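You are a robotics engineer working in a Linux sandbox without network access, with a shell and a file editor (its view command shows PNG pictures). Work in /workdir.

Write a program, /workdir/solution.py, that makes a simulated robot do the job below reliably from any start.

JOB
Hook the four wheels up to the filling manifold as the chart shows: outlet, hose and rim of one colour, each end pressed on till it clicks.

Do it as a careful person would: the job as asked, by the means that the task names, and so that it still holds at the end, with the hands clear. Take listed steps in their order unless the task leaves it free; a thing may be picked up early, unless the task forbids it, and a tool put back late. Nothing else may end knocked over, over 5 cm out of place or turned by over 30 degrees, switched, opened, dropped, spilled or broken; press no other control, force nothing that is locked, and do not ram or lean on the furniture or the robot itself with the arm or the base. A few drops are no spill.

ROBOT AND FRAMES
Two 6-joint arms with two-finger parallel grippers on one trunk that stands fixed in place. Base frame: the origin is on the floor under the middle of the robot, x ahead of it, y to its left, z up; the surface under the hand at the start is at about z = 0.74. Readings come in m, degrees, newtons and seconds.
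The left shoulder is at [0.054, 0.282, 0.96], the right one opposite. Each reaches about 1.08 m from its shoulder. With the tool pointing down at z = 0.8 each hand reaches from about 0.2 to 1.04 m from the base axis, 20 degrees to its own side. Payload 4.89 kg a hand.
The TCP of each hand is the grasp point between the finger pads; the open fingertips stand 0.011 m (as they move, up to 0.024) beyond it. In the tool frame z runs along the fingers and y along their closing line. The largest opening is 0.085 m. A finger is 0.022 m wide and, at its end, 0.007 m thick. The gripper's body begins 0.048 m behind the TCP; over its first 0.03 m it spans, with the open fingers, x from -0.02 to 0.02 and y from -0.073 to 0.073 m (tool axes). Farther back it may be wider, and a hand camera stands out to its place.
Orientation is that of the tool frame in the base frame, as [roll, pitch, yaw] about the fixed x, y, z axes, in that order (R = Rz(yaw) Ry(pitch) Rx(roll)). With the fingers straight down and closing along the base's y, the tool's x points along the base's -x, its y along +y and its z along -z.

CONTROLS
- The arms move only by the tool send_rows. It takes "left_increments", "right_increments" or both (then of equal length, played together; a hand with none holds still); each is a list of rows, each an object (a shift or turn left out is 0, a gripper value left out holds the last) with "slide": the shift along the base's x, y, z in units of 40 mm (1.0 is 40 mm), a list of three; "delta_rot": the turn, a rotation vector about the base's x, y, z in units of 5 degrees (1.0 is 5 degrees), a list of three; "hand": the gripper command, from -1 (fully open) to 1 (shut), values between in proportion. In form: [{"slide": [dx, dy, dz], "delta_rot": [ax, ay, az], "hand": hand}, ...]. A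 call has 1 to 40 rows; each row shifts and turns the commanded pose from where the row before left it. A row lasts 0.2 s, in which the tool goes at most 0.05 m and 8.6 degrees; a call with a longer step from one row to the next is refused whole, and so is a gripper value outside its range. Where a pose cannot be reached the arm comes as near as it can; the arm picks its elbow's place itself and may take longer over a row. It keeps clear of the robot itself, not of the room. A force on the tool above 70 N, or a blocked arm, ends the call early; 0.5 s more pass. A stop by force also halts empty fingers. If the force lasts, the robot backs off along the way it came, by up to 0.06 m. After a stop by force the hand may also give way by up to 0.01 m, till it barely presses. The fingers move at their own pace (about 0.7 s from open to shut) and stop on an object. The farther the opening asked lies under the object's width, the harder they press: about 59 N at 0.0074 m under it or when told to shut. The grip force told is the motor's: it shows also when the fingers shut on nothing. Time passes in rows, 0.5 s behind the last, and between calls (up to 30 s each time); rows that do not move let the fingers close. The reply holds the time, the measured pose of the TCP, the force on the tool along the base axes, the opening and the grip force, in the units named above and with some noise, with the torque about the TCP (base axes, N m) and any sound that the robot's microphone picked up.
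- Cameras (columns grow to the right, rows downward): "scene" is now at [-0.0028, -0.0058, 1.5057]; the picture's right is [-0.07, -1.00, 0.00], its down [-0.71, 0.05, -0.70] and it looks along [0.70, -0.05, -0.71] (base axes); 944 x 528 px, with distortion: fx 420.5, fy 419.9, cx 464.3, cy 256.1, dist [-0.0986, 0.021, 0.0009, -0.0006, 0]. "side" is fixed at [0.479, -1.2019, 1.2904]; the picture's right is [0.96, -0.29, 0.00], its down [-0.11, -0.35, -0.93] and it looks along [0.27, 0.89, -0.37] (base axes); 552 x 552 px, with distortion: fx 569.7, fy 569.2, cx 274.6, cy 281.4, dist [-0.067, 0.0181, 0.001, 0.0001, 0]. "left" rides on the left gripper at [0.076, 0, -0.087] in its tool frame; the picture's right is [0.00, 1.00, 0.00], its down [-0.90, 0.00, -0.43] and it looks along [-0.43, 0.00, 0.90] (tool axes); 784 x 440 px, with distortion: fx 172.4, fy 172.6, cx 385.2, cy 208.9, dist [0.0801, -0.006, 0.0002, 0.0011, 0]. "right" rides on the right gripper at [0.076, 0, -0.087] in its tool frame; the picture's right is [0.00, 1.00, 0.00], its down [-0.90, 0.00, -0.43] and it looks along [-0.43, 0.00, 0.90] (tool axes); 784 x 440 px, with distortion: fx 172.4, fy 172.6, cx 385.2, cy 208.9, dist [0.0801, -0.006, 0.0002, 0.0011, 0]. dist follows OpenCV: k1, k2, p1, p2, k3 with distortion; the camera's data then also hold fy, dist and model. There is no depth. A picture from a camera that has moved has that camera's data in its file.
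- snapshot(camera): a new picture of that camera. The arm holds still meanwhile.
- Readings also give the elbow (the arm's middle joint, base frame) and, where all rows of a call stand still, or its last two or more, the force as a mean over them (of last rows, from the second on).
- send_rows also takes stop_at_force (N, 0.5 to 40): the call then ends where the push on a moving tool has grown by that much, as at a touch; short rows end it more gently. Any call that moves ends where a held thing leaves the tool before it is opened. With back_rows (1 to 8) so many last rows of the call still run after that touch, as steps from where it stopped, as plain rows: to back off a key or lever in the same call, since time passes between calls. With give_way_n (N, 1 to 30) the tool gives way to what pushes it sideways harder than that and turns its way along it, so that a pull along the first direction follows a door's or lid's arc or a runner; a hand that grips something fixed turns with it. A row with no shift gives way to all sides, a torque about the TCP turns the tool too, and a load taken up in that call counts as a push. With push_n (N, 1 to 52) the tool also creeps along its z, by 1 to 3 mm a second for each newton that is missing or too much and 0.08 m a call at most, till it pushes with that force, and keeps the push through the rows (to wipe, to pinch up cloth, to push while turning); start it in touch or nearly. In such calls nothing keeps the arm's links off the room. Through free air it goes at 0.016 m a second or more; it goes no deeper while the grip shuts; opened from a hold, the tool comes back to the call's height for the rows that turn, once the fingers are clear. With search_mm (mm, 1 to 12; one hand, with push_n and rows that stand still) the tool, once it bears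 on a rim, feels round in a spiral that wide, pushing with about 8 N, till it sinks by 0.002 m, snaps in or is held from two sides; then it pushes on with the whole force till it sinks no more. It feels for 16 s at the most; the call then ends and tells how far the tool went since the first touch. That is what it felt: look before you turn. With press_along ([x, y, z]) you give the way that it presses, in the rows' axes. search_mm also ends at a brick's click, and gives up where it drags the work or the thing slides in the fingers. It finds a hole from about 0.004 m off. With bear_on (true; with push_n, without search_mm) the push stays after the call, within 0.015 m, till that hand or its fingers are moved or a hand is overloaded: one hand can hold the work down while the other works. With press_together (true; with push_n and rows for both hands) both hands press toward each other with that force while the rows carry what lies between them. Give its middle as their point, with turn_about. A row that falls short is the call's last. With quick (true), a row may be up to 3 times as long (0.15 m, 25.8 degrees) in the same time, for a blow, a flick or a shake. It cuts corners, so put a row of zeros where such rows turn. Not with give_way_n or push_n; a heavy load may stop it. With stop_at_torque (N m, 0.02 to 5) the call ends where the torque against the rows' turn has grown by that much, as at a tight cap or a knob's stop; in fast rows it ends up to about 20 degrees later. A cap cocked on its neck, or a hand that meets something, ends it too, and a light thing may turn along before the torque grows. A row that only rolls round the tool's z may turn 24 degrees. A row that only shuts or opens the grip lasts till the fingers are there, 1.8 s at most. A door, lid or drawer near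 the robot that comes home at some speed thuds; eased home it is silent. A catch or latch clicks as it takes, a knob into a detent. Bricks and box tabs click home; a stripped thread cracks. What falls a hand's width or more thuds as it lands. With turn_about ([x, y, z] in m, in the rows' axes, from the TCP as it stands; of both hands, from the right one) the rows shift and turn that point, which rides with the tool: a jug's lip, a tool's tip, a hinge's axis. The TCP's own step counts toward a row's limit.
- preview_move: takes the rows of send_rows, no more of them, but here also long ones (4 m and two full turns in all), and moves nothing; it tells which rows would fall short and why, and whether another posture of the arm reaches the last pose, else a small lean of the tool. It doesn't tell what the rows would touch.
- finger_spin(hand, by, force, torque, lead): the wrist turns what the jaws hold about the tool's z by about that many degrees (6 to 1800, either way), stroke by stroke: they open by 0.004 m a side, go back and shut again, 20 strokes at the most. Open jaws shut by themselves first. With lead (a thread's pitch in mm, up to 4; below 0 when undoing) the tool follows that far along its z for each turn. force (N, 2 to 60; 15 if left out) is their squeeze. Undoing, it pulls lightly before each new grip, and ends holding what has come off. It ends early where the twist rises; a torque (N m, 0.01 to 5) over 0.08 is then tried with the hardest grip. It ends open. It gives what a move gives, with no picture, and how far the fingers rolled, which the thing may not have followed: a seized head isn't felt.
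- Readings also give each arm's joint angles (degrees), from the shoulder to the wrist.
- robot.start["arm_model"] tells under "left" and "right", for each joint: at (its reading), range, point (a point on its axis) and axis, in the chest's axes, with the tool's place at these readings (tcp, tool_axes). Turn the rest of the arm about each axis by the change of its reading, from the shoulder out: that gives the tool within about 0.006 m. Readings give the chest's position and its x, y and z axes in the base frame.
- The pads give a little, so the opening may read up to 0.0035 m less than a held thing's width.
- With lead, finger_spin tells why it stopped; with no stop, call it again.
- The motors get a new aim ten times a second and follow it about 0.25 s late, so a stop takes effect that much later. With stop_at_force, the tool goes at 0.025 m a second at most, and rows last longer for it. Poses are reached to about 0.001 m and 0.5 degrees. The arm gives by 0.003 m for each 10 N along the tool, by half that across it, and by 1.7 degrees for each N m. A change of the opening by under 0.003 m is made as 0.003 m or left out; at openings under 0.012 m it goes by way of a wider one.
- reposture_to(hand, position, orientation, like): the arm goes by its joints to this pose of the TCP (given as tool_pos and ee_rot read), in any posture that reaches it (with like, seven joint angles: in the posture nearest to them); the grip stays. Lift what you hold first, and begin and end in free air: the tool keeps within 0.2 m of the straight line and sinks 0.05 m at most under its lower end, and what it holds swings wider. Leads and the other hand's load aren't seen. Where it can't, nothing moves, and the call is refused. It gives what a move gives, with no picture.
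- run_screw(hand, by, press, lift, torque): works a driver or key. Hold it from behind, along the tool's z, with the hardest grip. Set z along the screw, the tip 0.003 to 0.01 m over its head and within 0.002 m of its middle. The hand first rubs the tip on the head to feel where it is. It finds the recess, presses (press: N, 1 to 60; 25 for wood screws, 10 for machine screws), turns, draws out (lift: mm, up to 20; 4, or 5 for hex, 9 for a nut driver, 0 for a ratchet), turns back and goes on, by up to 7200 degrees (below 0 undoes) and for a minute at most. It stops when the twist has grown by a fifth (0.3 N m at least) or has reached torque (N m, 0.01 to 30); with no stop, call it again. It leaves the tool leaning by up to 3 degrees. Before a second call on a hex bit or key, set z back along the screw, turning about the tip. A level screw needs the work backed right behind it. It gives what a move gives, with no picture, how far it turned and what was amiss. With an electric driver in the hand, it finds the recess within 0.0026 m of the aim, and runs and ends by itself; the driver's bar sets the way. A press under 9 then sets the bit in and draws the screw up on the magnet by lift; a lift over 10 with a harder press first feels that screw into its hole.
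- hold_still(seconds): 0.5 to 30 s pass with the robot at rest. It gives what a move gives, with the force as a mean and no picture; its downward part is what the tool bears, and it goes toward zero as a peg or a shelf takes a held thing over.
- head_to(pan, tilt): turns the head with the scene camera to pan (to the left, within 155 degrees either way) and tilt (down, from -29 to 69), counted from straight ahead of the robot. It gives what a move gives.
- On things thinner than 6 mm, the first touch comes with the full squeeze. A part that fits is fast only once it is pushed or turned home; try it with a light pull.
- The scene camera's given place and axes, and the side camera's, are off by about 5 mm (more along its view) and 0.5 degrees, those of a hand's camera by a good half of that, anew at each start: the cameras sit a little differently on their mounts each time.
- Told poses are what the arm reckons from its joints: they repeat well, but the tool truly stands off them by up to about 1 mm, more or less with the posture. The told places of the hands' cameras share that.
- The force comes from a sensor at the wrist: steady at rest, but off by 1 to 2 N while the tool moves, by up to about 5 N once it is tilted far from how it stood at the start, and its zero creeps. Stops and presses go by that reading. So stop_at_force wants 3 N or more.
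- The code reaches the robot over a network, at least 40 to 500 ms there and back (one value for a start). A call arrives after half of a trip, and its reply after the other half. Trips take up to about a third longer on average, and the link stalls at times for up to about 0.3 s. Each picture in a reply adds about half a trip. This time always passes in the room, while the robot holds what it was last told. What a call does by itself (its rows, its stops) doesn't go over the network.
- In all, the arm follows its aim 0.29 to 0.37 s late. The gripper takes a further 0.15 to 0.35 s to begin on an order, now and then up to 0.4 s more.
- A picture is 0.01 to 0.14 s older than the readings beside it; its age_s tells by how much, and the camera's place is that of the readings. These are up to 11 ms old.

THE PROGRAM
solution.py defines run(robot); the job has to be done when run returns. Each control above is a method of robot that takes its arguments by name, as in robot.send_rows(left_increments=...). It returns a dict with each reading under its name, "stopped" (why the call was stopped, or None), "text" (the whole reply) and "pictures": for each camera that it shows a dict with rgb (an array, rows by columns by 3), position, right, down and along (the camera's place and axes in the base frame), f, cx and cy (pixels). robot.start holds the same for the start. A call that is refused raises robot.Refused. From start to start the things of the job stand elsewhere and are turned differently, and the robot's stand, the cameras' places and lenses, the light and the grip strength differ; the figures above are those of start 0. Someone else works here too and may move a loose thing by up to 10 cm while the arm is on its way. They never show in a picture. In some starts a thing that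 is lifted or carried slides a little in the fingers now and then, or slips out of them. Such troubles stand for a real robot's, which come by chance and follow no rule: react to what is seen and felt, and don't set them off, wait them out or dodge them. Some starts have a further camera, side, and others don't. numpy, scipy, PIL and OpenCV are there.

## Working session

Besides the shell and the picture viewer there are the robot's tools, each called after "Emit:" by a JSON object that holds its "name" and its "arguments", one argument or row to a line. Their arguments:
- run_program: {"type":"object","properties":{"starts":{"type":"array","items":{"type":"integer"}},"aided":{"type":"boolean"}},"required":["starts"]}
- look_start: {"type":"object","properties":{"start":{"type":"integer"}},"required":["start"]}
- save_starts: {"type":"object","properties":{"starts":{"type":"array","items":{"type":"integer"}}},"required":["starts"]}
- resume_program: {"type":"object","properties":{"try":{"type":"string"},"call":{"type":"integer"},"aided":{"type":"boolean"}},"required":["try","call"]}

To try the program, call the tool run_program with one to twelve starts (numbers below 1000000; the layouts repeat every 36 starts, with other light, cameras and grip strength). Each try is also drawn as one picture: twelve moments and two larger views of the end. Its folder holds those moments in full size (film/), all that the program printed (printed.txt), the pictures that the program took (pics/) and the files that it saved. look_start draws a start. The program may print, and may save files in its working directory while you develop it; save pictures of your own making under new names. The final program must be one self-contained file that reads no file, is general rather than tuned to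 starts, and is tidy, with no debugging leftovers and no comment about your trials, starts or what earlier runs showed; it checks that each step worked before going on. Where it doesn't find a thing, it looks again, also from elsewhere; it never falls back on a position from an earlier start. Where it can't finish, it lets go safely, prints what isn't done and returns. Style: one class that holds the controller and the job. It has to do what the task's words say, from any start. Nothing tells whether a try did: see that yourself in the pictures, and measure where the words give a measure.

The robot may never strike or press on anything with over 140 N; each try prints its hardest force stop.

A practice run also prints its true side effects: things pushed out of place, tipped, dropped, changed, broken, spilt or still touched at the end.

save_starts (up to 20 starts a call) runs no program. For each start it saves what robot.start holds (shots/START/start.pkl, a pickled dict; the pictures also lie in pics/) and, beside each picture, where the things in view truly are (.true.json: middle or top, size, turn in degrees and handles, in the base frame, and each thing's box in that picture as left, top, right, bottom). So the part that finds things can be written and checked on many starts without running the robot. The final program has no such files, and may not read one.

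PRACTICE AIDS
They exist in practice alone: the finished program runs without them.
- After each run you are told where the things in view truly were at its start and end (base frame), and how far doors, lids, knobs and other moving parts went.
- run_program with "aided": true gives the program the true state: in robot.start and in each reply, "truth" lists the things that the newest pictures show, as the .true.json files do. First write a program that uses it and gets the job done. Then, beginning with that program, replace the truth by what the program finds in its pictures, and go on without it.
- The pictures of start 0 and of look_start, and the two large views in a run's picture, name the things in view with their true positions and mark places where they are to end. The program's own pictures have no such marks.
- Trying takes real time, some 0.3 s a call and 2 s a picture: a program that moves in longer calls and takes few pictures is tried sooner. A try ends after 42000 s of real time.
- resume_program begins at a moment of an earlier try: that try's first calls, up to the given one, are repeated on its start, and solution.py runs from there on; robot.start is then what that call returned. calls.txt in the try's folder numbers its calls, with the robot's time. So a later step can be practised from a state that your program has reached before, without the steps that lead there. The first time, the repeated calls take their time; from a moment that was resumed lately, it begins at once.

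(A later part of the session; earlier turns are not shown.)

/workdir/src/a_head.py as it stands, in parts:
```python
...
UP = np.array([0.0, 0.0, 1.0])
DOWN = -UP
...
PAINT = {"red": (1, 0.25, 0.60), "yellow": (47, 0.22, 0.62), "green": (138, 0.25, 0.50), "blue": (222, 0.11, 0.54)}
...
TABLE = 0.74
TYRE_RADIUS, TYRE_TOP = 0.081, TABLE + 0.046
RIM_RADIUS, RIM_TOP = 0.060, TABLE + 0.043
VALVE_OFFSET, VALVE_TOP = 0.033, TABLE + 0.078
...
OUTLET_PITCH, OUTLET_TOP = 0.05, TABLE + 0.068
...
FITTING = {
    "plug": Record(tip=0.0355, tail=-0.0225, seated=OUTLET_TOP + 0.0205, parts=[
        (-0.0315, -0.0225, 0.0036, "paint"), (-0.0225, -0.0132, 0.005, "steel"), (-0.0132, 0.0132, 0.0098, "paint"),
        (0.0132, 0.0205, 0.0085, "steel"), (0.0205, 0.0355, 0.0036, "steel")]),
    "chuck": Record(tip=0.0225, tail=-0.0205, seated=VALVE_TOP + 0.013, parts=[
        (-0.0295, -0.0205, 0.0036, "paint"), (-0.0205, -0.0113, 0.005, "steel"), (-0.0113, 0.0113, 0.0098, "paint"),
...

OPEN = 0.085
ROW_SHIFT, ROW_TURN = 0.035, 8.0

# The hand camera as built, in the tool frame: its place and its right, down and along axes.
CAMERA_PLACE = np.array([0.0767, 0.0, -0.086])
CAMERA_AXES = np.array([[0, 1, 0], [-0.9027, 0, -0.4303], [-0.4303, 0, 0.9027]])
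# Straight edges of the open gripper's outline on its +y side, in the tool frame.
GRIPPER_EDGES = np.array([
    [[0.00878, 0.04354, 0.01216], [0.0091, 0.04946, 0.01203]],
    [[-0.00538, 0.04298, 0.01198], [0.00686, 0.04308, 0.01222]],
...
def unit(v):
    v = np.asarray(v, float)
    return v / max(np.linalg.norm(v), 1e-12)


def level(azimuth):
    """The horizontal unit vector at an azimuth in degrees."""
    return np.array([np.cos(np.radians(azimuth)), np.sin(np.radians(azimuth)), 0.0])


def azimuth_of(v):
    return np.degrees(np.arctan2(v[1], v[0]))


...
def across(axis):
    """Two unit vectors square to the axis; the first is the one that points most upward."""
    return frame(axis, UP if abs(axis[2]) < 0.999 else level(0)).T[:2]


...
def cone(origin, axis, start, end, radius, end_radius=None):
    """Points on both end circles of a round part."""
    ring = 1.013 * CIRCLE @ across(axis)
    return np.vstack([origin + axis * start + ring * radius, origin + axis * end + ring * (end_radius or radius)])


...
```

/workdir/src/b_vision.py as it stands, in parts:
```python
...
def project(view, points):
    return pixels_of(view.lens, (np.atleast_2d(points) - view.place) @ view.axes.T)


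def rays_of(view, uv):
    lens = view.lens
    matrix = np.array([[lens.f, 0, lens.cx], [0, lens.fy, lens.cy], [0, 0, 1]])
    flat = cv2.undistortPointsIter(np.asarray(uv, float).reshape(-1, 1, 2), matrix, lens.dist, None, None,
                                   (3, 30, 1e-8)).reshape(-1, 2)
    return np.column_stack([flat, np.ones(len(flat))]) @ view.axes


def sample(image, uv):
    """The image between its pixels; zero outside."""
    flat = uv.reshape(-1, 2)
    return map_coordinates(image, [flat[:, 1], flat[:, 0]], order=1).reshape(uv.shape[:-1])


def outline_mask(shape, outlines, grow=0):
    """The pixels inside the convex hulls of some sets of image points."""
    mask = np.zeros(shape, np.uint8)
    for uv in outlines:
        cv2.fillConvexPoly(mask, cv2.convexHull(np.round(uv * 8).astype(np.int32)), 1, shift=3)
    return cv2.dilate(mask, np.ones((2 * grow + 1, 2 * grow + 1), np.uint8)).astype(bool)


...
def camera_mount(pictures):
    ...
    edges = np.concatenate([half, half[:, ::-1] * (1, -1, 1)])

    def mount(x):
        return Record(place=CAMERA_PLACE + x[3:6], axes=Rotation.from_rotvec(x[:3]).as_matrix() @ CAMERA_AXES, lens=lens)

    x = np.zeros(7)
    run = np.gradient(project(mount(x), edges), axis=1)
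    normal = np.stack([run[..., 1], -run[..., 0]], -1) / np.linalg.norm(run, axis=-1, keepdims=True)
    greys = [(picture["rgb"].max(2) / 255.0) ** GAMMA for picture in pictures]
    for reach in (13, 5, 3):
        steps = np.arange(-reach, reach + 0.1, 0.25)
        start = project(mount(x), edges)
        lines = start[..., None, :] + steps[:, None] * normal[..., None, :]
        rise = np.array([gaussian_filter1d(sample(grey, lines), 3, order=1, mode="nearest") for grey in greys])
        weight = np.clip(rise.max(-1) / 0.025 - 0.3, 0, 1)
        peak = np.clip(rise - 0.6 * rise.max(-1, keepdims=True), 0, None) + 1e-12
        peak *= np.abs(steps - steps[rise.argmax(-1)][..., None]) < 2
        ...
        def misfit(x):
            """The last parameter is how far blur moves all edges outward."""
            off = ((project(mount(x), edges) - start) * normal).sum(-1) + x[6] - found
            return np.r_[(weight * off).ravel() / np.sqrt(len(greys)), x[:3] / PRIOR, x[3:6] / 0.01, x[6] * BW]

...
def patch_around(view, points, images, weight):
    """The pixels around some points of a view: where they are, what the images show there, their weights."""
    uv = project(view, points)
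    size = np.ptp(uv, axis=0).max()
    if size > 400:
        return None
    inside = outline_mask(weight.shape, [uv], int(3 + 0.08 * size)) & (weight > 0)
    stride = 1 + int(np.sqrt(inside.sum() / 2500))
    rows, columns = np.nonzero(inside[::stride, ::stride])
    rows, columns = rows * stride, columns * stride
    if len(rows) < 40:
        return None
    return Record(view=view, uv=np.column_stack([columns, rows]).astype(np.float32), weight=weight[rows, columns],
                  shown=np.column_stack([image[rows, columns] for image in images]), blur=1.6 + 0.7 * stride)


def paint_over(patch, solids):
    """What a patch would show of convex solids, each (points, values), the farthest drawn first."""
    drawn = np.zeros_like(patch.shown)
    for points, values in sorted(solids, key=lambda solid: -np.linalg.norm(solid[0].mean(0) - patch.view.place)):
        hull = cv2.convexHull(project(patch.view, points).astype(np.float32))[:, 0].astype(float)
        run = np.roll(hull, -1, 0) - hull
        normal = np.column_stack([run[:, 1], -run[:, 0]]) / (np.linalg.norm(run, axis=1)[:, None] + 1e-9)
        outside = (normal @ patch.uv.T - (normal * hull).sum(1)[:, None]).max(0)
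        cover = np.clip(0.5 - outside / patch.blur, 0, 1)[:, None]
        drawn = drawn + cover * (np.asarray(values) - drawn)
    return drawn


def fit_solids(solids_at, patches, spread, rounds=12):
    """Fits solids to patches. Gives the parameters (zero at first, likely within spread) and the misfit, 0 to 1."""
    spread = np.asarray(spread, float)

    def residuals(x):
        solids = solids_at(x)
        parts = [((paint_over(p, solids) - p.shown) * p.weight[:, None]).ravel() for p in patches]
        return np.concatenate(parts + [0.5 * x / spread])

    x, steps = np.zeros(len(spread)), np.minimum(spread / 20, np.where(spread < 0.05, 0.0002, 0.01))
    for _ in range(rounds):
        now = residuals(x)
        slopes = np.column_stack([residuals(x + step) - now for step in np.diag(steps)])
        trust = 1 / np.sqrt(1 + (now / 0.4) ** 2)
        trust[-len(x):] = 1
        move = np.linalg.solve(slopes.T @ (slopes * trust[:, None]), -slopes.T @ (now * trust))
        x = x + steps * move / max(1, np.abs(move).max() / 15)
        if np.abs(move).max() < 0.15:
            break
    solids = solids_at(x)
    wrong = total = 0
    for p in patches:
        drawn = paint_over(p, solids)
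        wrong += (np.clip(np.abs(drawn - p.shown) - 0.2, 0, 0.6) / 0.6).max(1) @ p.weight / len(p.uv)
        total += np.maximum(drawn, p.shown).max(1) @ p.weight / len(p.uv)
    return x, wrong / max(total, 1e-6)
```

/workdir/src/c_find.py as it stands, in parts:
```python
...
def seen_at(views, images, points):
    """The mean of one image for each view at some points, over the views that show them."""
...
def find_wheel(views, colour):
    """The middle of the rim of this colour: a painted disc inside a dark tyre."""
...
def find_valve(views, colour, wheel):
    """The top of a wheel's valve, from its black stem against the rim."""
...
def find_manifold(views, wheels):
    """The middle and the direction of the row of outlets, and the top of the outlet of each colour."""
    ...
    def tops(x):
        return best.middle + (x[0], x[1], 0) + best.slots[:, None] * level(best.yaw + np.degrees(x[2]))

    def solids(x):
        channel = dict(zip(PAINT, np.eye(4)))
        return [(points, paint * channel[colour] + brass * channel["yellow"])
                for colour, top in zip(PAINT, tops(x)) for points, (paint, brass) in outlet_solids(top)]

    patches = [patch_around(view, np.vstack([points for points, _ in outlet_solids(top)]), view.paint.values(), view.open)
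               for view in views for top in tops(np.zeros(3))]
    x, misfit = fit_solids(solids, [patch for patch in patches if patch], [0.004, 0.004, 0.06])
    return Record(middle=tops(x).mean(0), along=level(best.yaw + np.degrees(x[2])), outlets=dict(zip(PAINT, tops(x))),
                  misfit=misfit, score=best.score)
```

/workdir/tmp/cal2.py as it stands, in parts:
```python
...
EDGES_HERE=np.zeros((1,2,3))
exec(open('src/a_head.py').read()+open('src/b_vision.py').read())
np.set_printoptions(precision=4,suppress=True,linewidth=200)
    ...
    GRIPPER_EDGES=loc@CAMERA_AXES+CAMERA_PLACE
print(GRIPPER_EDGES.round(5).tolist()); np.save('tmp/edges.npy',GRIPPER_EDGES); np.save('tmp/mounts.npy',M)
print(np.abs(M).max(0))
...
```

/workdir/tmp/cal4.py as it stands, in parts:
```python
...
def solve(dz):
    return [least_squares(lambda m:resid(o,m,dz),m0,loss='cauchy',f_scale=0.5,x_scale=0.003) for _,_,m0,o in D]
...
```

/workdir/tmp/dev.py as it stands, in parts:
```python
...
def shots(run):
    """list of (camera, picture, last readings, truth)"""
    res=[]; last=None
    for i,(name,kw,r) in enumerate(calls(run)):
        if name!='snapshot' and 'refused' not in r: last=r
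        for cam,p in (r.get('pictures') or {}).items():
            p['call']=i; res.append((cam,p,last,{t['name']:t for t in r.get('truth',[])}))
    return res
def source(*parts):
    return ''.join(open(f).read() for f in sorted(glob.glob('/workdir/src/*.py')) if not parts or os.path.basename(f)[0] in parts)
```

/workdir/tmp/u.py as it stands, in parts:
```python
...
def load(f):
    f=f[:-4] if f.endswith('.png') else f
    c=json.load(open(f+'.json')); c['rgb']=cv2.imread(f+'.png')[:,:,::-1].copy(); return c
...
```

```bash
cd /workdir && python - <<'E'
import numpy as np,re
s=open('src/b_vision.py').read()
s=s.replace('(picture["rgb"].max(2) / 255.0) ** GAMMA','picture["rgb"].max(2) / 255.0').replace('x[:3] / PRIOR','x[:3] / 0.001').replace('x[6] * BW','x[6]')
open('src/b_vision.py','w').write(s)
s=open('src/a_head.py').read()
E=(np.load('tmp/edges.npy')+(-0.001,0,-0.0002)).round(5)
txt="GRIPPER_EDGES = np.array([\n"+"".join("    %s,\n"%e.tolist() for e in E)+"])"
s=re.sub(r"GRIPPER_EDGES = np.array\(\[.*?\n\]\)",txt,s,flags=re.S).replace("[0.0767, 0.0, -0.086]","[0.0757, 0.0, -0.0862]")
open('src/a_head.py','w').write(s)
E
cat >> tmp/dev.py <<'E'
def views_of(run,G):
    """all hand views of a run with truth"""
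    S=shots(run); H=[s for s in S if s[0] in ('left','right')]; C={}
    for h in ('left','right'):
        own=[s for s in H if s[0]==h]; p,r=own[0][1],own[0][2]
        C[h]=(G['camera_mount']([s[1] for s in own[:4] if s[2][h+'_gripper_width']>0.084]),G['tool_rotation'](p).T@(p['position']-r[h+'_tool_pos']))
    V=[]
    for h,p,r,T in H:
        v=G['make_view'](p,*C[h],r[h+'_gripper_width']); v.truth=T; v.hand=h; v.rgb=p['rgb']; v.call=p['call']; v.opening=r[h+'_gripper_width']; V.append(v)
    return V
E
cat > tmp/t.py <<'E'
import sys; sys.path.insert(0,'tmp')
from dev import *
exec(source('a','b','c'))
EW=[];EV={'hi':[],'near':[]};EM={'hi':[],'near':[]}
for run in sorted(glob.glob('runs/009_*')):
    V=views_of(run,globals())[2:]; T={}
    for v in V: T.update(v.truth)
    W={c:find_wheel(V[:6],c) for c in PAINT}
    for name in EV:
        for c in PAINT:
            vs=V[:6] if name=='hi' else [V[k+(c in('green','blue'))] for k in (8,12,14)]
            tt=T[c+'-rimmed wheel']; ctr=np.array(tt['centre']); v=find_valve(vs,c,W[c])
            tv=ctr+0.033*level(tt['yaw']-90); EW.append((W[c]-ctr)[:2]*1000)
            if v: EV[name].append([*(v.top-tv)[:2]*1000,v.misfit])
            else: print('none',run,c,name)
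        for vs in ([V[:6]] if name=='hi' else [[V[k+j] for k in (8,12,14)] for j in (0,1)]):
            m=find_manifold(vs,W); EM[name].append([*(m.middle-np.round(m.middle/0.05)*0.05)[:2]*1000,azimuth_of(m.along)-90,m.misfit])
def st(n,a): a=np.array(a); print(n,'mean',a.mean(0).round(2),'std',a.std(0).round(2),'max',np.abs(a).max(0).round(2))
st('wheel',EW)
for n in EV:
    for i,c in enumerate(PAINT): st('valve '+n+' '+c,EV[n][i::4])
    st('man '+n,EM[n])
st('L',EM['near'][::2]); st('R',EM['near'][1::2])
E
python tmp/t.py
```

```text
wheel mean [-1.7  -0.39] std [1.08 0.78] max [3.64 1.83]
valve hi red mean [-1.69  0.65  0.44] std [1.18 0.58 0.08] max [3.42 1.75 0.67]
valve hi yellow mean [-1.68  0.15  0.45] std [1.05 0.77 0.09] max [3.46 1.86 0.64]
valve hi green mean [-0.75 -0.71  0.27] std [1.15 0.67 0.04] max [2.61 1.58 0.36]
valve hi blue mean [-0.75 -0.32  0.34] std [0.99 0.88 0.05] max [2.52 1.63 0.42]
man hi mean [0.13 0.08 0.22 0.3 ] std [0.86 0.4  0.18 0.03] max [1.69 0.76 0.58 0.38]
valve near red mean [-0.83 -0.41  0.38] std [0.74 0.97 0.08] max [1.77 2.21 0.56]
valve near yellow mean [-0.25 -1.1   0.3 ] std [1.11 1.17 0.08] max [2.12 4.22 0.44]
valve near green mean [-0.66 -0.47  0.21] std [0.53 0.5  0.04] max [1.39 1.73 0.29]
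valve near blue mean [0.16 0.51 0.23] std [1.07 0.57 0.05] max [2.71 1.53 0.34]
man near mean [0.11 0.12 0.13 0.21] std [0.62 1.   0.14 0.05] max [1.54 3.49 0.39 0.34]
L mean [0.33 0.69 0.14 0.2 ] std [0.54 1.11 0.14 0.04] max [1.54 3.49 0.27 0.29]
R mean [-0.1  -0.45  0.13  0.23] std [0.62 0.38 0.14 0.05] max [1.2  1.27 0.39 0.34]
```

```bash
cd /workdir && sed -i 's/RIM_TOP = 0.060, TABLE + 0.043/RIM_TOP = 0.060, TABLE + 0.042/' src/a_head.py && cat > src/c_find2.py <<'E'

def clearance(scene, points):
    """How far points lie outside the wheels, the valves, the manifold and the hose ends that are on."""
    def outside(sideways, top):
        above = points[..., 2] - top
        return np.hypot(np.maximum(sideways, 0), np.maximum(above, 0)) + np.minimum(np.maximum(sideways, above), 0)

    def post(place, radius, top):
        return outside(np.hypot(points[..., 0] - place[0], points[..., 1] - place[1]) - radius, top)

    manifold = scene.manifold
    along = np.abs((points - manifold.middle) @ manifold.along)
    athwart = np.abs((points - manifold.middle) @ np.cross(UP, manifold.along))
    gaps = [outside(np.maximum(along - 0.102, athwart - 0.018), TABLE + 0.04),
            outside(np.maximum(along - 0.117, athwart - 0.026), TABLE + 0.007),
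            outside(np.maximum(along - 0.008, athwart - 0.065), TABLE + 0.032)
            + np.maximum(scene.front @ manifold.middle - points @ scene.front, 0) * 0
            + np.maximum((points - manifold.middle) @ scene.front, 0)]
    for colour in PAINT:
        gaps += [post(scene.wheels[colour], TYRE_RADIUS, TYRE_TOP), post(scene.sockets[colour, "chuck"], 0.0065, VALVE_TOP),
                 post(scene.sockets[colour, "plug"], 0.012, OUTLET_TOP)]
    for colour, kind in scene.on:
        gaps.append(post(scene.sockets[colour, kind], 0.0105, FITTING[kind].seated + 0.035))
    return np.min(gaps, 0)


def hose_pixels(view, scene, colour):
    """Where a view can show a hose of this colour: not where fixed things have the same colour."""
    fixed = [cone(scene.wheels[colour], UP, 0, 0, RIM_RADIUS + 0.003)]
    fixed += [cone(top, DOWN, 0, 0.03, 0.013) for (paint, kind), top in scene.sockets.items()
              if kind == "plug" and colour in (paint, "yellow")]
    return view.open * ~outline_mask(view.value.shape, [project(view, points) for points in fixed], 1)


def trace_hose(views, scene, colour):
    """Points where the views agree on this colour, and how thick the painted thing is at each."""
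    masks = [hose_pixels(view, scene, colour) for view in views]
    paints = [view.paint[colour] * mask for view, mask in zip(views, masks)]
    radii = [cv2.distanceTransform((paint > 0.5).astype(np.uint8), cv2.DIST_L2, 5) for paint in paints]
    near = [cv2.GaussianBlur(paint, (0, 0), 1.0) for paint in paints]
    heights = TABLE + np.arange(0.004, 0.27, 0.002)
    points, thickness = [np.zeros((0, 3))], [np.zeros(0)]
    for view, radius in zip(views, radii):
        ridge = (radius > 0) & (radius >= cv2.dilate(radius, np.ones((3, 3), np.uint8)) - 0.5)
        rows, columns = np.nonzero(ridge)
        _, some = np.unique(rows // 3 * 1000 + columns // 3, return_index=True)
        if not len(some):
            continue
        rays = rays_of(view, np.column_stack([columns[some], rows[some]]))
        rays = rays[rays[:, 2] < -0.35 * np.linalg.norm(rays, axis=1)]
        line = view.place + rays[:, None] * ((heights - view.place[2]) / rays[:, 2:])[..., None]
        shown = seen = width = 0
        for other, mask, paint, size in zip(views, masks, near, radii):
            uv = project(other, line)
            depth = (line - other.place) @ other.axes[2]
            stretch = 1 + other.lens.dist[0] * np.minimum(((line - other.place) ** 2).sum(-1) / depth ** 2 - 1, 4)
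            hit = np.minimum(sample(paint, uv) / 0.8, 1)
            shown, seen = shown + hit, seen + sample(mask, uv)
            width = width + hit * (sample(size, uv) - 0.5) * depth / other.lens.f / stretch
        width = width / (shown + 1e-6)
        score = shown / (seen + 1) - 0.3 * (heights - TABLE) + 10 * np.minimum(width, 0.008)
        score[(clearance(scene, line) < -0.025) | (line[..., 0] > 1.25) | (line[..., 0] < 0.4)] = 0
        best = np.arange(len(line)), score.argmax(1)
        sure = (score[best] > 0.6) & (shown[best] > 1.7)
        points.append(line[best][sure])
        thickness.append(2 * width[best][sure])
    return np.vstack(points), np.concatenate(thickness)


def fitting_solids(colour, kind, middle, axis):
    """A hose end's parts, with their values as (its paint, brass)."""
    yellow = int(colour == "yellow")
    values = {"paint": (1, yellow), "brass": (yellow, 1), "steel": (0, 0)}
    return [(cone(middle, axis, start, end, radius), values[material]) for start, end, radius, material in FITTING[kind].parts]


def fitting_patches(views, scene, colour, middle, axis):
    """The pixels around a hose end in each view, without those in which other things hide it."""
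    patches = []
    for view in views:
        patch = patch_around(view, cone(middle, axis, -0.026, 0.028, 0.013), [view.paint[colour], view.paint["yellow"]],
                             hose_pixels(view, scene, colour))
        if patch:
            rays = rays_of(view, patch.uv)
            rays /= np.linalg.norm(rays, axis=1)[:, None]
            ranges = np.linalg.norm(middle - view.place) - np.arange(0.015, 0.1, 0.008)
            patch.weight = patch.weight * (clearance(scene, view.place + rays[:, None] * ranges[:, None]).min(1) > -0.001)
            if patch.weight.mean() > 0.3:
                patches.append(patch)
    return patches


def fit_fitting(patches, colour, kind, middle, axis, spread=(0.006, 0.006, 0.006, 0.5, 0.5)):
    """The pose of a hose end near a guess. The spread is along it, up, sideways, and for its turns up and sideways."""
    up, sideways = across(axis)

    def pose(x):
        return middle + x[:3] @ [axis, up, sideways], unit(axis + x[3:] @ [up, sideways])

    x, misfit = fit_solids(lambda x: fitting_solids(colour, kind, *pose(x)), patches, spread)
    return Record(colour=colour, kind=kind, middle=pose(x)[0], axis=pose(x)[1], misfit=misfit)


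DIRECTIONS = np.array([np.sqrt(1 - z * z) * level(137.508 * i) + z * UP for i, z in enumerate(np.linspace(-1, 1, 500))])


def find_fittings(views, scene, colour, points, thickness):
    """The loose ends of a hose, by kind, from the thick places among its points."""
    kinds = [kind for kind in FITTING if (colour, kind) not in scene.on]
    thick = (thickness > 0.011) & (thickness < 0.026) & (clearance(scene, points) > -0.02)
    for socket, top in scene.sockets.items():
        thick &= np.linalg.norm(points - top - 0.015 * UP * (socket in scene.on), axis=1) > 0.02
    points, weights = points[thick], (thickness[thick] - 0.01) ** 2
    paints = [view.paint[colour] * hose_pixels(view, scene, colour) for view in views]
    options = []
    while len(points) > 1 and len(options) < len(kinds) + 3:
        near = np.linalg.norm(points[:, None] - points, axis=-1) < 0.012
        group = near[(near @ weights).argmax()]
        middle = np.average(points[group], 0, weights[group])
        rest = np.linalg.norm(points - middle, axis=1) > 0.022
        points, weights = points[rest], weights[rest]
        stations, signs = np.array([(-0.04, 0.6), (-0.033, 1), (-0.028, 0.7), (-0.018, -0.3), (-0.008, 0.5), (0.008, 0.5), (0.03, -0.5)]).T
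        axis = DIRECTIONS[(seen_at(views, paints, middle + DIRECTIONS[:, None] * stations[:, None]) @ signs).argmax()]
        patches = sorted(fitting_patches(views, scene, colour, middle, axis), key=lambda p: np.linalg.norm(p.view.place - middle))[:4]
        if len(patches) > 1:
            first = fit_fitting(patches, colour, "plug", middle, axis)
            patches = fitting_patches([patch.view for patch in patches], scene, colour, first.middle, first.axis)
            if len(patches) > 1:
                options.append({kind: fit_fitting(patches, colour, kind, first.middle, first.axis) for kind in FITTING})
        if sum(min(fit.misfit for fit in fits.values()) < 0.15 for fits in options) >= len(kinds):
            break
    found = {}
    for fits in options:
        fit = min(fits.values(), key=lambda fit: fit.misfit)
        fit.other = max(f.misfit for f in fits.values())
        if fit.kind in kinds and fit.misfit < found.get(fit.kind, Record(misfit=0.45)).misfit:
            found[fit.kind] = fit
    return found, options

E
cat >> tmp/dev.py <<'E'
def scene_of(V,G):
    R=G['Record']; W={c:G['find_wheel'](V,c) for c in G['PAINT']}; m=G['find_manifold'](V,W)
    s=R(wheels=W,manifold=m,on=set(),sockets={})
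    for c in W: s.sockets[c,'plug']=m.outlets[c]; s.sockets[c,'chuck']=G['find_valve'](V,c,W[c]).top
    f=np.cross([0,0,1.],m.along); s.front=f if f[0]<0 else -f
    return s
BGR={'red':(0,0,255),'yellow':(0,200,230),'green':(0,170,0),'blue':(255,100,0)}
def plan_picture(scene,clouds,fits,sc=600):
    im=np.full((int(0.95*sc),int(1.4*sc),3),255,np.uint8)
    top=lambda p:(int((0.7-p[1])*sc),int((1.2-p[0])*sc)); side=lambda p:(int((0.7-p[1])*sc),int((0.93-(p[2]-0.74))*sc))
    for c,w in scene.wheels.items(): cv2.circle(im,top(w),int(0.081*sc),(160,160,160),1)
    for (c,k),p in scene.sockets.items(): cv2.circle(im,top(p),4,BGR[c],1)
    for c,P in clouds.items():
        for p in P:
            for f in (top,side): cv2.circle(im,f(p),1,BGR[c],-1)
    for f in fits:
        for g in (top,side): cv2.arrowedLine(im,g(f.middle-0.02*f.axis),g(f.middle+0.035*f.axis),(0,0,0) if f.kind=='plug' else (255,0,255),1,tipLength=0.3)
    return im
E
cat > tmp/t.py <<'E'
import sys; sys.path.insert(0,'tmp')
from dev import *
exec(source('a','b','c'))
ims=[]
for run in sorted(glob.glob('runs/009_*')):
    V=views_of(run,globals())[2:]; T={}
    for v in V: T.update(v.truth)
    V=V[:6]; sc=scene_of(V,globals()); clouds={}; F=[]; out=[]; t1=t2=0
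    for c in PAINT:
        t=time.time(); P,th=trace_hose(V,sc,c); clouds[c]=P; t1+=time.time()-t; t=time.time()
        found,opt=find_fittings(V,sc,c,P,th); t2+=time.time()-t
        for k in FITTING:
            f=found.get(k); tc=np.array(T[c+(' hose plug' if k=='plug' else ' valve chuck')]['centre'])
            if f: F.append(f); out.append('%s%s %.0f %.2f/%.2f'%(c[0],k[0],1000*np.linalg.norm(f.middle+f.axis*(FITTING[k].tip+FITTING[k].tail)/2-tc),f.misfit,f.other))
            else: out.append('%s%s MISSING %s'%(c[0],k[0],[(o[k].middle.round(2),round(float(o[k].misfit),2)) for o in opt]))
    print(run[9:],' | '.join(out),'%.1f %.1f'%(t1,t2))
    ims.append(plan_picture(sc,clouds,F,370))
cv2.imwrite('tmp/a.png',np.vstack([np.hstack(ims[i:i+3]) for i in range(0,12,3)]))
E
python tmp/t.py
```

```text
start0 rp 1 0.32/0.44 | rc 3 0.28/0.41 | yp 2 0.23/0.30 | yc 3 0.25/0.33 | gp 3 0.21/0.42 | gc 2 0.31/0.45 | bp 3 0.24/0.45 | bc 2 0.25/0.35 0.4 4.5
start1 rp 3 0.18/0.38 | rc 2 0.22/0.40 | yp 2 0.15/0.27 | yc 1 0.19/0.25 | gp 3 0.21/0.42 | gc 6 0.37/0.41 | bp 2 0.16/0.38 | bc 2 0.26/0.37 0.4 4.9
start12 rp 2 0.30/0.50 | rc 1 0.31/0.46 | yp 2 0.19/0.27 | yc 1 0.18/0.23 | gp 2 0.22/0.42 | gc 2 0.27/0.43 | bp 2 0.20/0.41 | bc MISSING [(array([0.73, 0.01, 0.75]), 0.41), (array([ 0.72, -0.32,  0.76]), 0.73), (array([0.98, 1.04, 0.73]), 0.86), (array([1.  , 1.07, 0.73]), 0.87)] 0.4 4.4
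start15 rp 4 0.23/0.38 | rc 3 0.26/0.40 | yp 4 0.22/0.29 | yc 3 0.20/0.27 | gp 3 0.24/0.41 | gc MISSING [(array([0.7 , 0.04, 0.75]), 0.41), (array([ 0.81, -0.44,  0.76]), 0.62), (array([ 1.23, -0.54,  0.76]), 0.62), (array([ 1.23, -0.54,  0.77]), 0.72)] | bp 4 0.33/0.41 | bc 2 0.19/0.41 0.4 4.3
start17 rp 1 0.21/0.36 | rc 2 0.27/0.41 | yp 1 0.23/0.30 | yc 2 0.18/0.23 | gp 2 0.20/0.39 | gc 1 0.29/0.44 | bp 2 0.20/0.40 | bc 2 0.28/0.37 0.4 4.5
start2 rp 3 0.18/0.39 | rc 2 0.24/0.40 | yp 1 0.17/0.27 | yc 1 0.18/0.26 | gp 2 0.20/0.41 | gc 1 0.24/0.41 | bp 2 0.19/0.42 | bc 1 0.24/0.35 0.4 4.7
start24 rp 2 0.38/0.46 | rc MISSING [(array([0.67, 0.4 , 0.75]), 0.46), (array([0.94, 0.05, 0.79]), 0.73)] | yp 2 0.17/0.26 | yc 1 0.19/0.27 | gp 2 0.43/0.56 | gc 2 0.27/0.41 | bp 2 0.17/0.39 | bc 2 0.26/0.37 0.4 3.9
start26 rp 2 0.19/0.41 | rc 1 0.22/0.37 | yp 2 0.19/0.27 | yc 2 0.21/0.27 | gp MISSING [(array([ 0.68, -0.29,  0.75]), 0.41), (array([ 1.23, -0.63,  0.76]), 0.59), (array([ 1.23, -0.63,  0.77]), 0.64), (array([ 1.12, -0.42,  0.75]), 0.46)] | gc 1 0.31/0.41 | bp 2 0.19/0.42 | bc MISSING [(array([ 0.75, -0.1 ,  0.75]), 0.42), (array([0.92, 0.72, 0.86]), 0.76), (array([0.98, 0.82, 0.82]), 0.83), (array([0.89, 0.66, 0.89]), 0.77), (array([0.94, 0.75, 0.85]), 0.79)] 0.4 4.4
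start3 rp 2 0.24/0.39 | rc 1 0.24/0.40 | yp 2 0.26/0.32 | yc 1 0.20/0.26 | gp 3 0.28/0.34 | gc 2 0.25/0.43 | bp 2 0.19/0.42 | bc 2 0.24/0.34 0.4 2.8
start30 rp 2 0.16/0.39 | rc 2 0.24/0.41 | yp 1 0.21/0.29 | yc 2 0.21/0.27 | gp 2 0.36/0.49 | gc 2 0.23/0.41 | bp 2 0.22/0.44 | bc 1 0.24/0.35 0.4 4.8
start31 rp 3 0.19/0.40 | rc 1 0.35/0.45 | yp 4 0.18/0.27 | yc 3 0.23/0.31 | gp 4 0.43/0.56 | gc 2 0.30/0.42 | bp 4 0.28/0.47 | bc 2 0.30/0.40 0.4 4.8
start6 rp 4 0.22/0.46 | rc MISSING [(array([0.69, 0.16, 0.75]), 0.46), (array([ 0.86, -0.01,  0.81]), 0.87)] | yp 3 0.17/0.27 | yc 2 0.19/0.25 | gp 4 0.23/0.42 | gc 4 0.35/0.47 | bp 4 0.17/0.40 | bc 4 0.29/0.36 0.4 4.3
```

View /workdir/tmp/a.png

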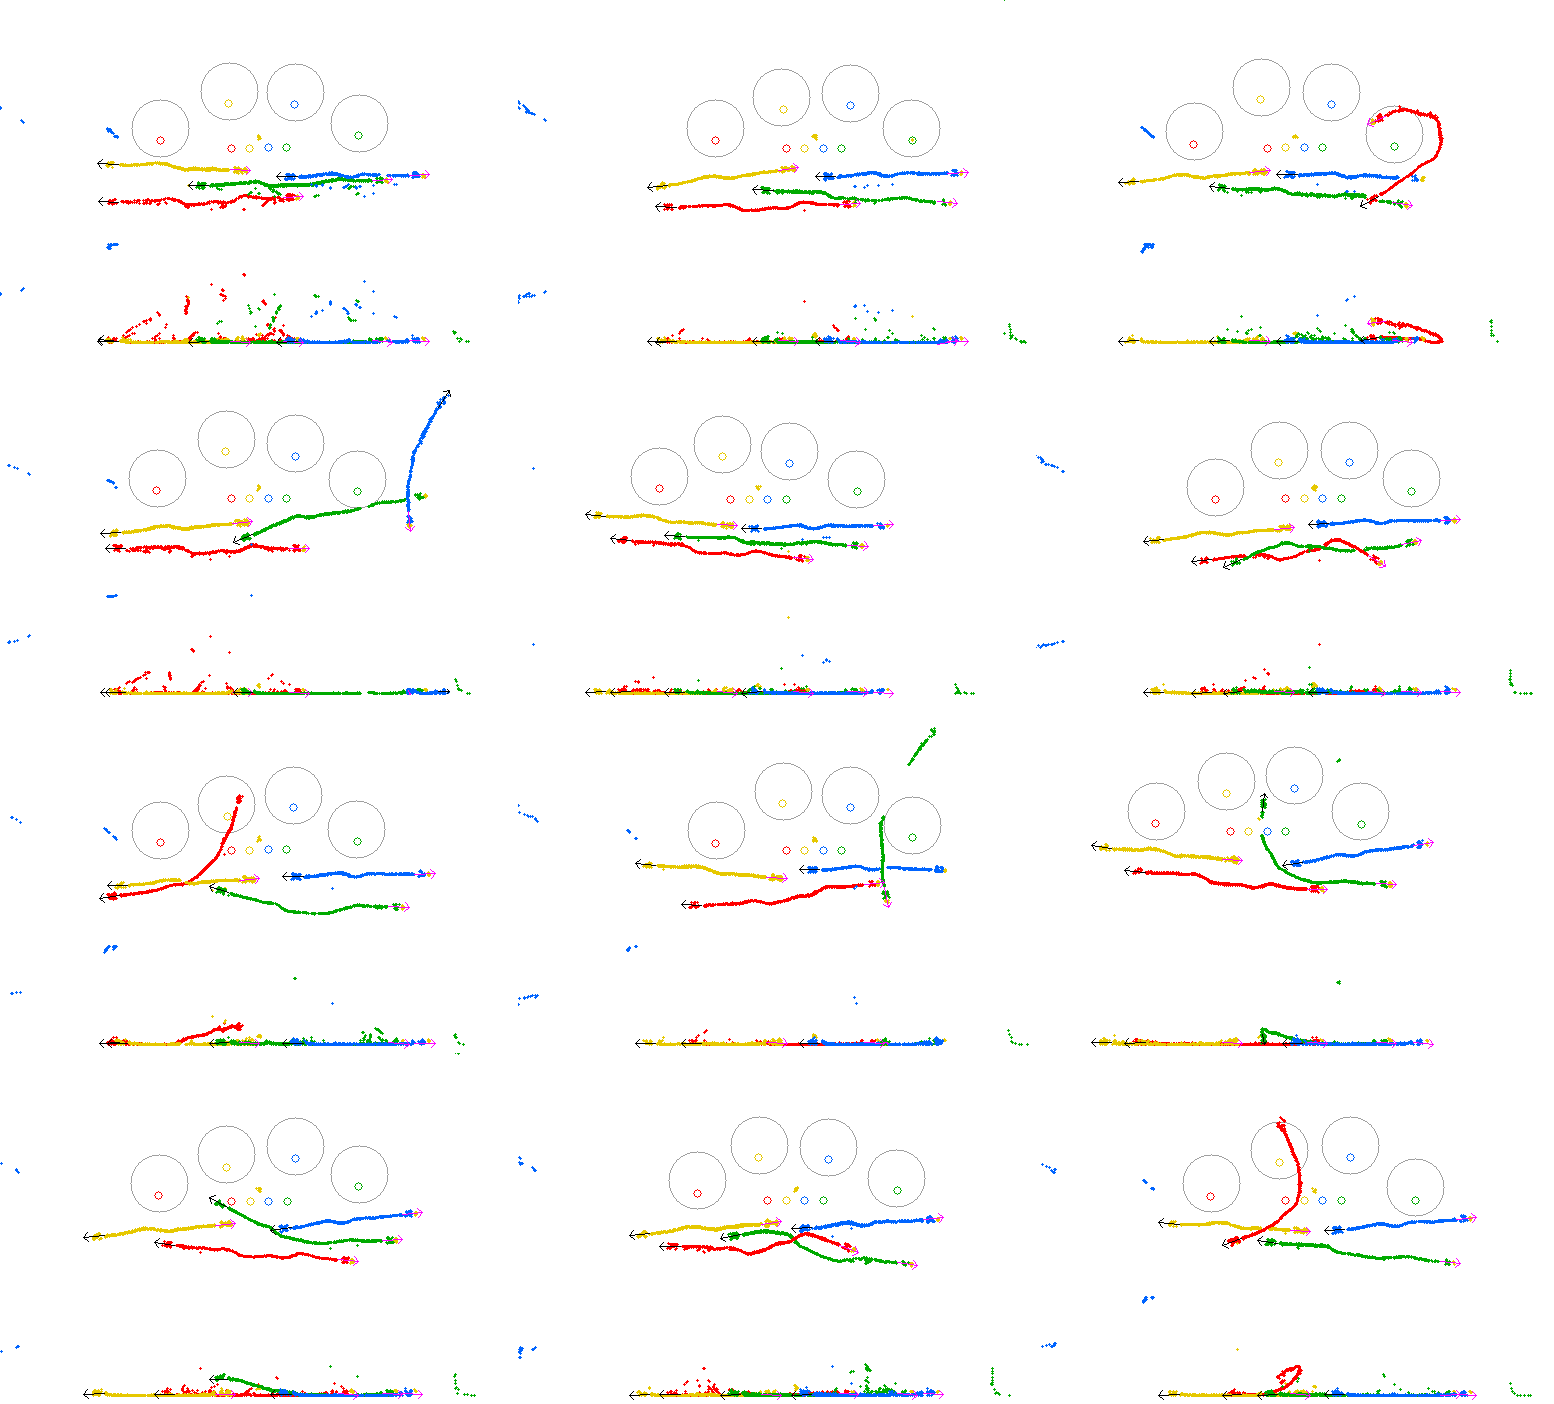

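```bash
cd /workdir && cat >> tmp/dev.py <<'E'
def fit_picture(G,views,fits,size=170,half=0.05):
    rows=[]
    for f in fits:
        row=[]
        for v in views:
            uv=G['project'](v,f.middle)[0]; r=max(8,half*172/max((f.middle-v.place)@v.axes[2],0.03)*1.2); k=size/2/r
            A=np.array([[k,0,size/2-k*uv[0]],[0,k,size/2-k*uv[1]]]); im=cv2.warpAffine(v.rgb[:,:,::-1].copy(),A,(size,size),flags=cv2.INTER_CUBIC)
            for pts,_ in G['fitting_solids'](f.colour,f.kind,f.middle,f.axis):
                q=G['project'](v,pts)@A[:,:2].T+A[:,2]
                cv2.polylines(im,[cv2.convexHull(np.clip(q,-2000,2000).round().astype(np.int32))],True,(255,0,255),1)
            cv2.putText(im,'%s %.2f'%(f.kind,f.misfit),(2,12),0,0.4,(0,0,0),1); row.append(im)
        rows.append(np.hstack(row))
    return np.vstack(rows)
E
cat > tmp/t2.py <<'E'
import sys; sys.path.insert(0,'tmp')
from dev import *
exec(source('a','b','c'))
ims=[]
for run,c,i in (('12','blue',1),('15','green',1),('24','red',1),('24','green',0),('31','green',0),('1','green',1)):
    V=views_of('runs/009_start'+run,globals())[2:8]; sc=scene_of(V,globals())
    P,th=trace_hose(V,sc,c); found,opt=find_fittings(V,sc,c,P,th)
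    ims.append(fit_picture(globals(),V,[min(opt[i].values(),key=lambda f:f.misfit)],200))
cv2.imwrite('tmp/a.png',np.vstack(ims))
E
python tmp/t2.py
```

```text
(no output)
```

View /workdir/tmp/a.png

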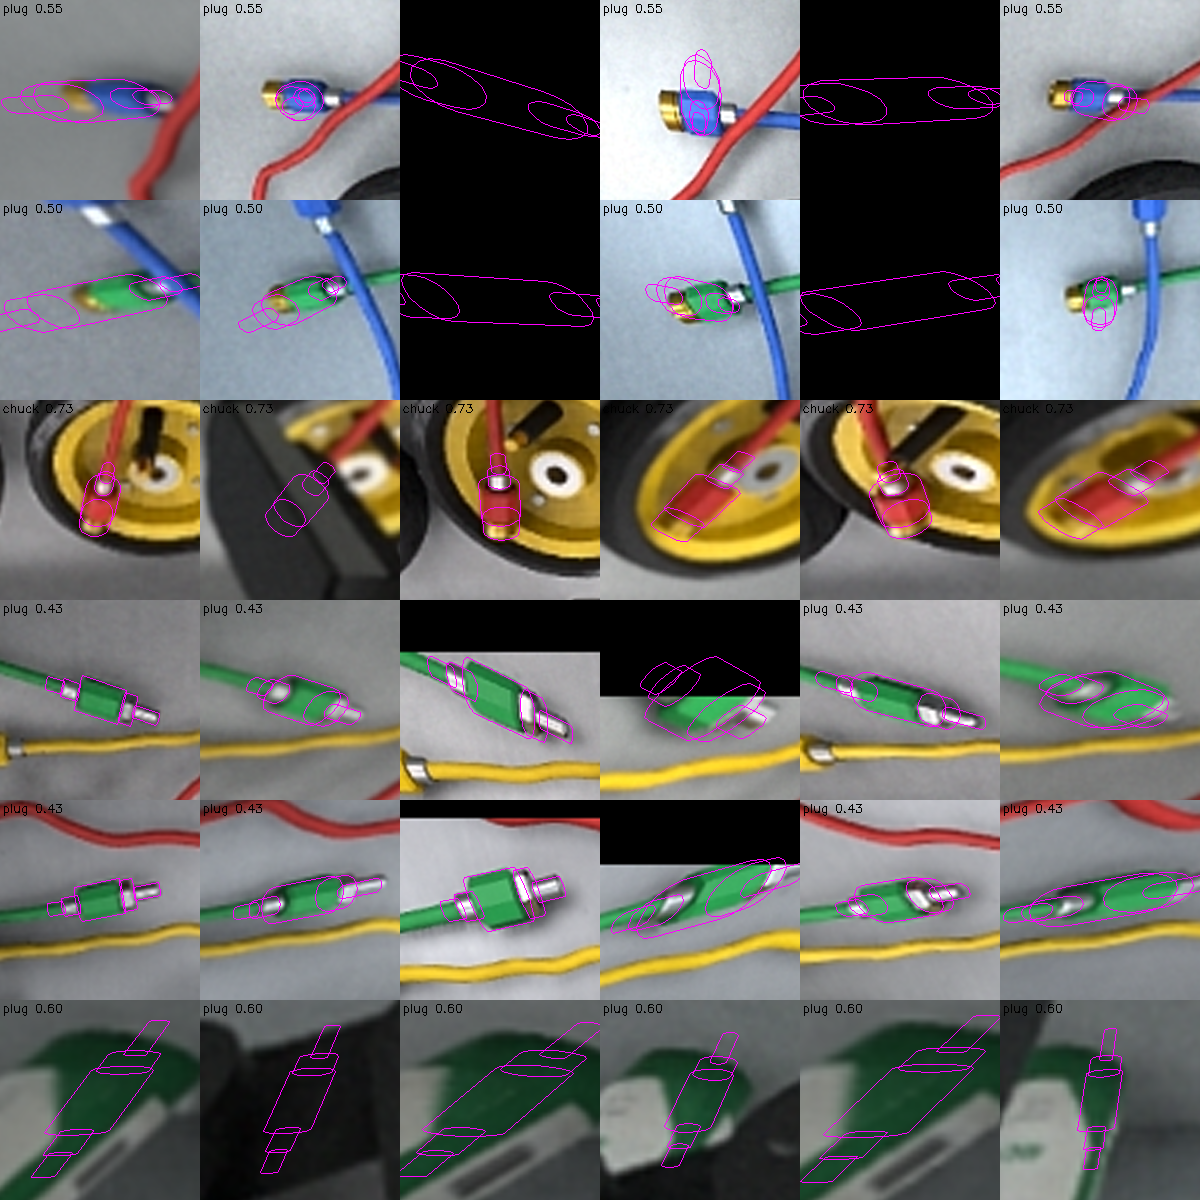

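```bash
cd /workdir && python - <<'E'
s=open('src/b_vision.py').read()
s=s.replace('''    return Record(view=view, uv=np.column_stack([columns, rows]).astype(np.float32), weight=weight[rows, columns],
                  shown=np.column_stack([image[rows, columns] for image in images]), blur=1.6 + 0.7 * stride)''','''    shown = np.column_stack([image[rows, columns] for image in images])
    return Record(view=view, uv=np.column_stack([columns, rows]).astype(np.float32), weight=weight[rows, columns],
                  shown=shown, ground=np.zeros_like(shown), blur=1.6 + 0.7 * stride)''')
s=s.replace("    drawn = np.zeros_like(patch.shown)\n","    drawn = patch.ground\n")
i=s.index('def fit_solids')
s=s[:i]+'''def misfit_of(solids, patches):
    """The share, 0 to 1, of what is drawn or shown in which solids and patches differ."""
    wrong = total = 0
    for patch in patches:
        drawn = paint_over(patch, solids)
        wrong += (np.clip(np.abs(drawn - patch.shown) - 0.2, 0, 0.6) / 0.6).max(1) @ patch.weight / len(patch.uv)
        total += (np.maximum(drawn, patch.shown) - patch.ground).max(1) @ patch.weight / len(patch.uv)
    return wrong / max(total, 1e-6)


def fit_solids(solids_at, patches, spread, rounds=12):
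    """Fits solids to patches. Gives the parameters (zero at first, likely within spread) and the misfit."""
    spread = np.asarray(spread, float)

    def residuals(x):
        solids = solids_at(x)
        parts = [((paint_over(patch, solids) - patch.shown) * patch.weight[:, None]).ravel() for patch in patches]
        return np.concatenate(parts + [0.5 * x / spread])

    x, steps = np.zeros(len(spread)), np.where(spread < 0.01, 0.0002, 0.01)
    for _ in range(rounds):
        now = residuals(x)
        slopes = np.column_stack([residuals(x + step) - now for step in np.diag(steps)])
        trust = 1 / np.sqrt(1 + (now / 0.4) ** 2)
        trust[-len(x):] = 1
        move = np.linalg.solve(slopes.T @ (slopes * trust[:, None]), -slopes.T @ (now * trust))
        x = x + steps * move / max(1, np.abs(move).max() / 15)
        if np.abs(move).max() < 0.3:
            break
    return x, misfit_of(solids_at(x), patches)

'''
open('src/b_vision.py','w').write(s)

s=open('src/c_find2.py').read()
s=s.replace('''            outside(np.maximum(along - 0.008, athwart - 0.065), TABLE + 0.032)
            + np.maximum(scene.front @ manifold.middle - points @ scene.front, 0) * 0
            + np.maximum((points - manifold.middle) @ scene.front, 0)]''','''            outside(np.maximum(along - 0.008, np.abs(before + 0.033) - 0.033), TABLE + 0.032)]''')
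s=s.replace('''    athwart = np.abs((points - manifold.middle) @ np.cross(UP, manifold.along))
''','''    before = (points - manifold.middle) @ manifold.front
''').replace('athwart','np.abs(before)')
s=s.replace('''        score[(clearance(scene, line) < -0.025) | (line[..., 0] > 1.25) | (line[..., 0] < 0.4)] = 0
''','''        score[:, :4] += 0.08
        offset = line - scene.manifold.middle
        score[(np.abs(offset @ scene.manifold.front + 0.04) > 0.35) | (np.abs(offset @ scene.manifold.along) > 0.65)] = 0
        score[clearance(scene, line) < -0.025] = 0
''')
s=s.replace('''    return np.vstack(points), np.concatenate(thickness)
''','''    points, thickness = np.vstack(points), np.concatenate(thickness)
    dense = cKDTree(points).query_ball_point(points, 0.008, return_length=True) >= 4
    return points[dense], thickness[dense]
''')
s=s.replace('''            if patch.weight.mean() > 0.3:
''','''            if colour != "yellow":
                patch.ground[:, 1] = patch.shown[:, 1]
            if patch.weight.mean() > 0.3:
''')
i=s.index('def find_fittings')
s=s[:i]+'''def fitting_near(views, scene, colour, middle):
    """The hose end that fits best about a place, whichever way it points."""
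    views = sorted(views, key=lambda view: np.linalg.norm(view.place - middle))
    tails = middle + DIRECTIONS[:, None] * np.array([-0.05, -0.04, -0.033, -0.028, -0.008, 0.008, 0.03])[:, None]
    paint = seen_at(views, [view.paint[colour] * hose_pixels(view, scene, colour) for view in views], tails)
    score = paint @ [0.4, 0.6, 0.8, 0.6, 0.5, 0.5, -0.5]
    score[middle[2] - 0.02 * np.abs(DIRECTIONS[:, 2]) < TABLE + 0.001] -= 1
    axes = []
    while len(axes) < 8:
        axes.append(DIRECTIONS[score.argmax()])
        score[DIRECTIONS @ axes[-1] > 0.9] = -9
    patches = fitting_patches(views, scene, colour, middle, axes[0])[:4]
    if len(patches) < 2:
        return None
    axis = min(axes, key=lambda axis: min(misfit_of(fitting_solids(colour, kind, middle, axis), patches) for kind in FITTING))
    patches = fitting_patches(views, scene, colour, middle, axis)[:4]
    fits = [fit_fitting(patches, colour, kind, middle, axis) for kind in FITTING if len(patches) > 1]
    return min(fits, key=lambda fit: fit.misfit, default=None)


def find_fittings(views, scene, colour, points, thickness):
    """The loose ends of a hose, by kind, from the thick places among its points."""
    thick = (thickness > 0.011) & (thickness < 0.026) & (clearance(scene, points) > -0.02)
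    for socket, top in scene.sockets.items():
        thick &= np.linalg.norm(points - top - 0.015 * UP * (socket in scene.on), axis=1) > 0.02
    if colour == "yellow":
        for (paint, _), fit in scene.ends.items():
            thick &= (np.linalg.norm(points - fit.middle - 0.017 * fit.axis, axis=1) > 0.012) | (paint == colour)
    points, weights = points[thick], (thickness[thick] - 0.01) ** 2
    found = {}
    for _ in range(6):
        if len(points) < 2:
            break
        near = np.linalg.norm(points[:, None] - points, axis=-1) < 0.012
        group = near[(near @ weights).argmax()]
        middle = np.average(points[group], 0, weights[group])
        rest = np.linalg.norm(points - middle, axis=1) > 0.024
        points, weights = points[rest], weights[rest]
        fit = fitting_near(views, scene, colour, middle)
        if fit and fit.misfit < found.get(fit.kind, Record(misfit=GOOD_FIT)).misfit:
            found[fit.kind] = fit
    return found

'''
open('src/c_find2.py','w').write(s)
s=open('src/c_find.py').read()
s=s.replace('''    return Record(middle=tops(x).mean(0), along=level(best.yaw + np.degrees(x[2])), outlets=dict(zip(PAINT, tops(x))),
                  misfit=misfit, score=best.score)''','''    along = level(best.yaw + np.degrees(x[2]))
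    return Record(middle=tops(x).mean(0), along=along, front=np.cross(UP, along), outlets=dict(zip(PAINT, tops(x))))''').replace("x, misfit = fit_solids(solids, [patch for patch in patches if patch], [0.004, 0.004, 0.06])","x, _ = fit_solids(solids, [patch for patch in patches if patch], [0.004, 0.004, 0.06])")
open('src/c_find.py','w').write(s)
s=open('src/a_head.py').read()
s=s.replace("OPEN = 0.085\n","GOOD_FIT = 0.45\nOPEN = 0.085\n")
open('src/a_head.py','w').write(s)
s=open('tmp/dev.py').read()
s=s.replace("on=set(),sockets={})","on=set(),sockets={},ends={})").replace("    f=np.cross([0,0,1.],m.along); s.front=f if f[0]<0 else -f\n","")
open('tmp/dev.py','w').write(s)
s=open('tmp/t.py').read()
s=s.replace("found,opt=find","found=find").replace("%.2f/%.2f'","%.2f'").replace(",f.misfit,f.other))",",f.misfit))").replace("MISSING %s'%(c[0],k[0],[(o[k].middle.round(2),round(float(o[k].misfit),2)) for o in opt]))","MISSING'%(c[0],k[0]))")
s=s.replace("for c in PAINT:","for c in ('red','green','blue','yellow'):").replace("if f: F.append(f);","if f: sc.ends[c,k]=f; F.append(f);")
open('tmp/t.py','w').write(s)
E
python tmp/t.py
```

```text
start0 rp 1 0.30 | rc 1 0.36 | gp 3 0.22 | gc 2 0.35 | bp 3 0.25 | bc 2 0.26 | yp 2 0.20 | yc 96 0.23 0.4 2.9
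start1 rp 3 0.16 | rc 2 0.27 | gp 2 0.20 | gc 6 0.41 | bp 2 0.17 | bc 2 0.29 | yp 2 0.12 | yc 1 0.17 0.4 2.4
start12 rp 2 0.33 | rc 4 0.40 | gp 2 0.18 | gc 5 0.39 | bp 2 0.21 | bc 4 0.34 | yp 1 0.17 | yc 1 0.20 0.4 2.8
start15 rp 4 0.22 | rc 2 0.30 | gp 3 0.24 | gc 3 0.41 | bp 4 0.28 | bc 3 0.23 | yp 4 0.18 | yc 3 0.20 0.4 2.7
start17 rp 0 0.19 | rc 2 0.33 | gp 1 0.22 | gc 1 0.34 | bp 2 0.19 | bc 2 0.31 | yp 2 0.20 | yc 2 0.19 0.4 3.1
start2 rp 3 0.17 | rc 2 0.28 | gp 2 0.38 | gc 2 0.28 | bp 2 0.21 | bc 1 0.26 | yp 1 0.14 | yc 1 0.18 0.4 2.7
start24 rp 2 0.18 | rc 1 0.31 | gp 2 0.22 | gc 2 0.32 | bp 2 0.19 | bc 2 0.28 | yp 2 0.14 | yc 1 0.19 0.4 2.9
start26 rp 2 0.17 | rc 1 0.26 | gp 4 0.42 | gc 1 0.29 | bp 2 0.21 | bc 2 0.32 | yp 2 0.16 | yc 2 0.19 0.4 2.6
start3 rp 2 0.21 | rc 1 0.29 | gp 2 0.23 | gc 1 0.31 | bp 2 0.20 | bc 2 0.27 | yp 2 0.24 | yc 1 0.22 0.4 2.7
start30 rp 2 0.16 | rc 1 0.27 | gp 2 0.28 | gc 2 0.26 | bp 2 0.23 | bc 2 0.25 | yp 1 0.20 | yc 1 0.20 0.4 3.0
start31 rp 3 0.16 | rc 1 0.42 | gp 4 0.22 | gc 2 0.35 | bp 4 0.30 | bc 1 0.30 | yp 4 0.15 | yc 3 0.22 0.4 2.9
start6 rp 4 0.18 | rc MISSING | gp 3 0.23 | gc 5 0.40 | bp 4 0.19 | bc 4 0.30 | yp 2 0.15 | yc 2 0.17 0.4 2.7
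```

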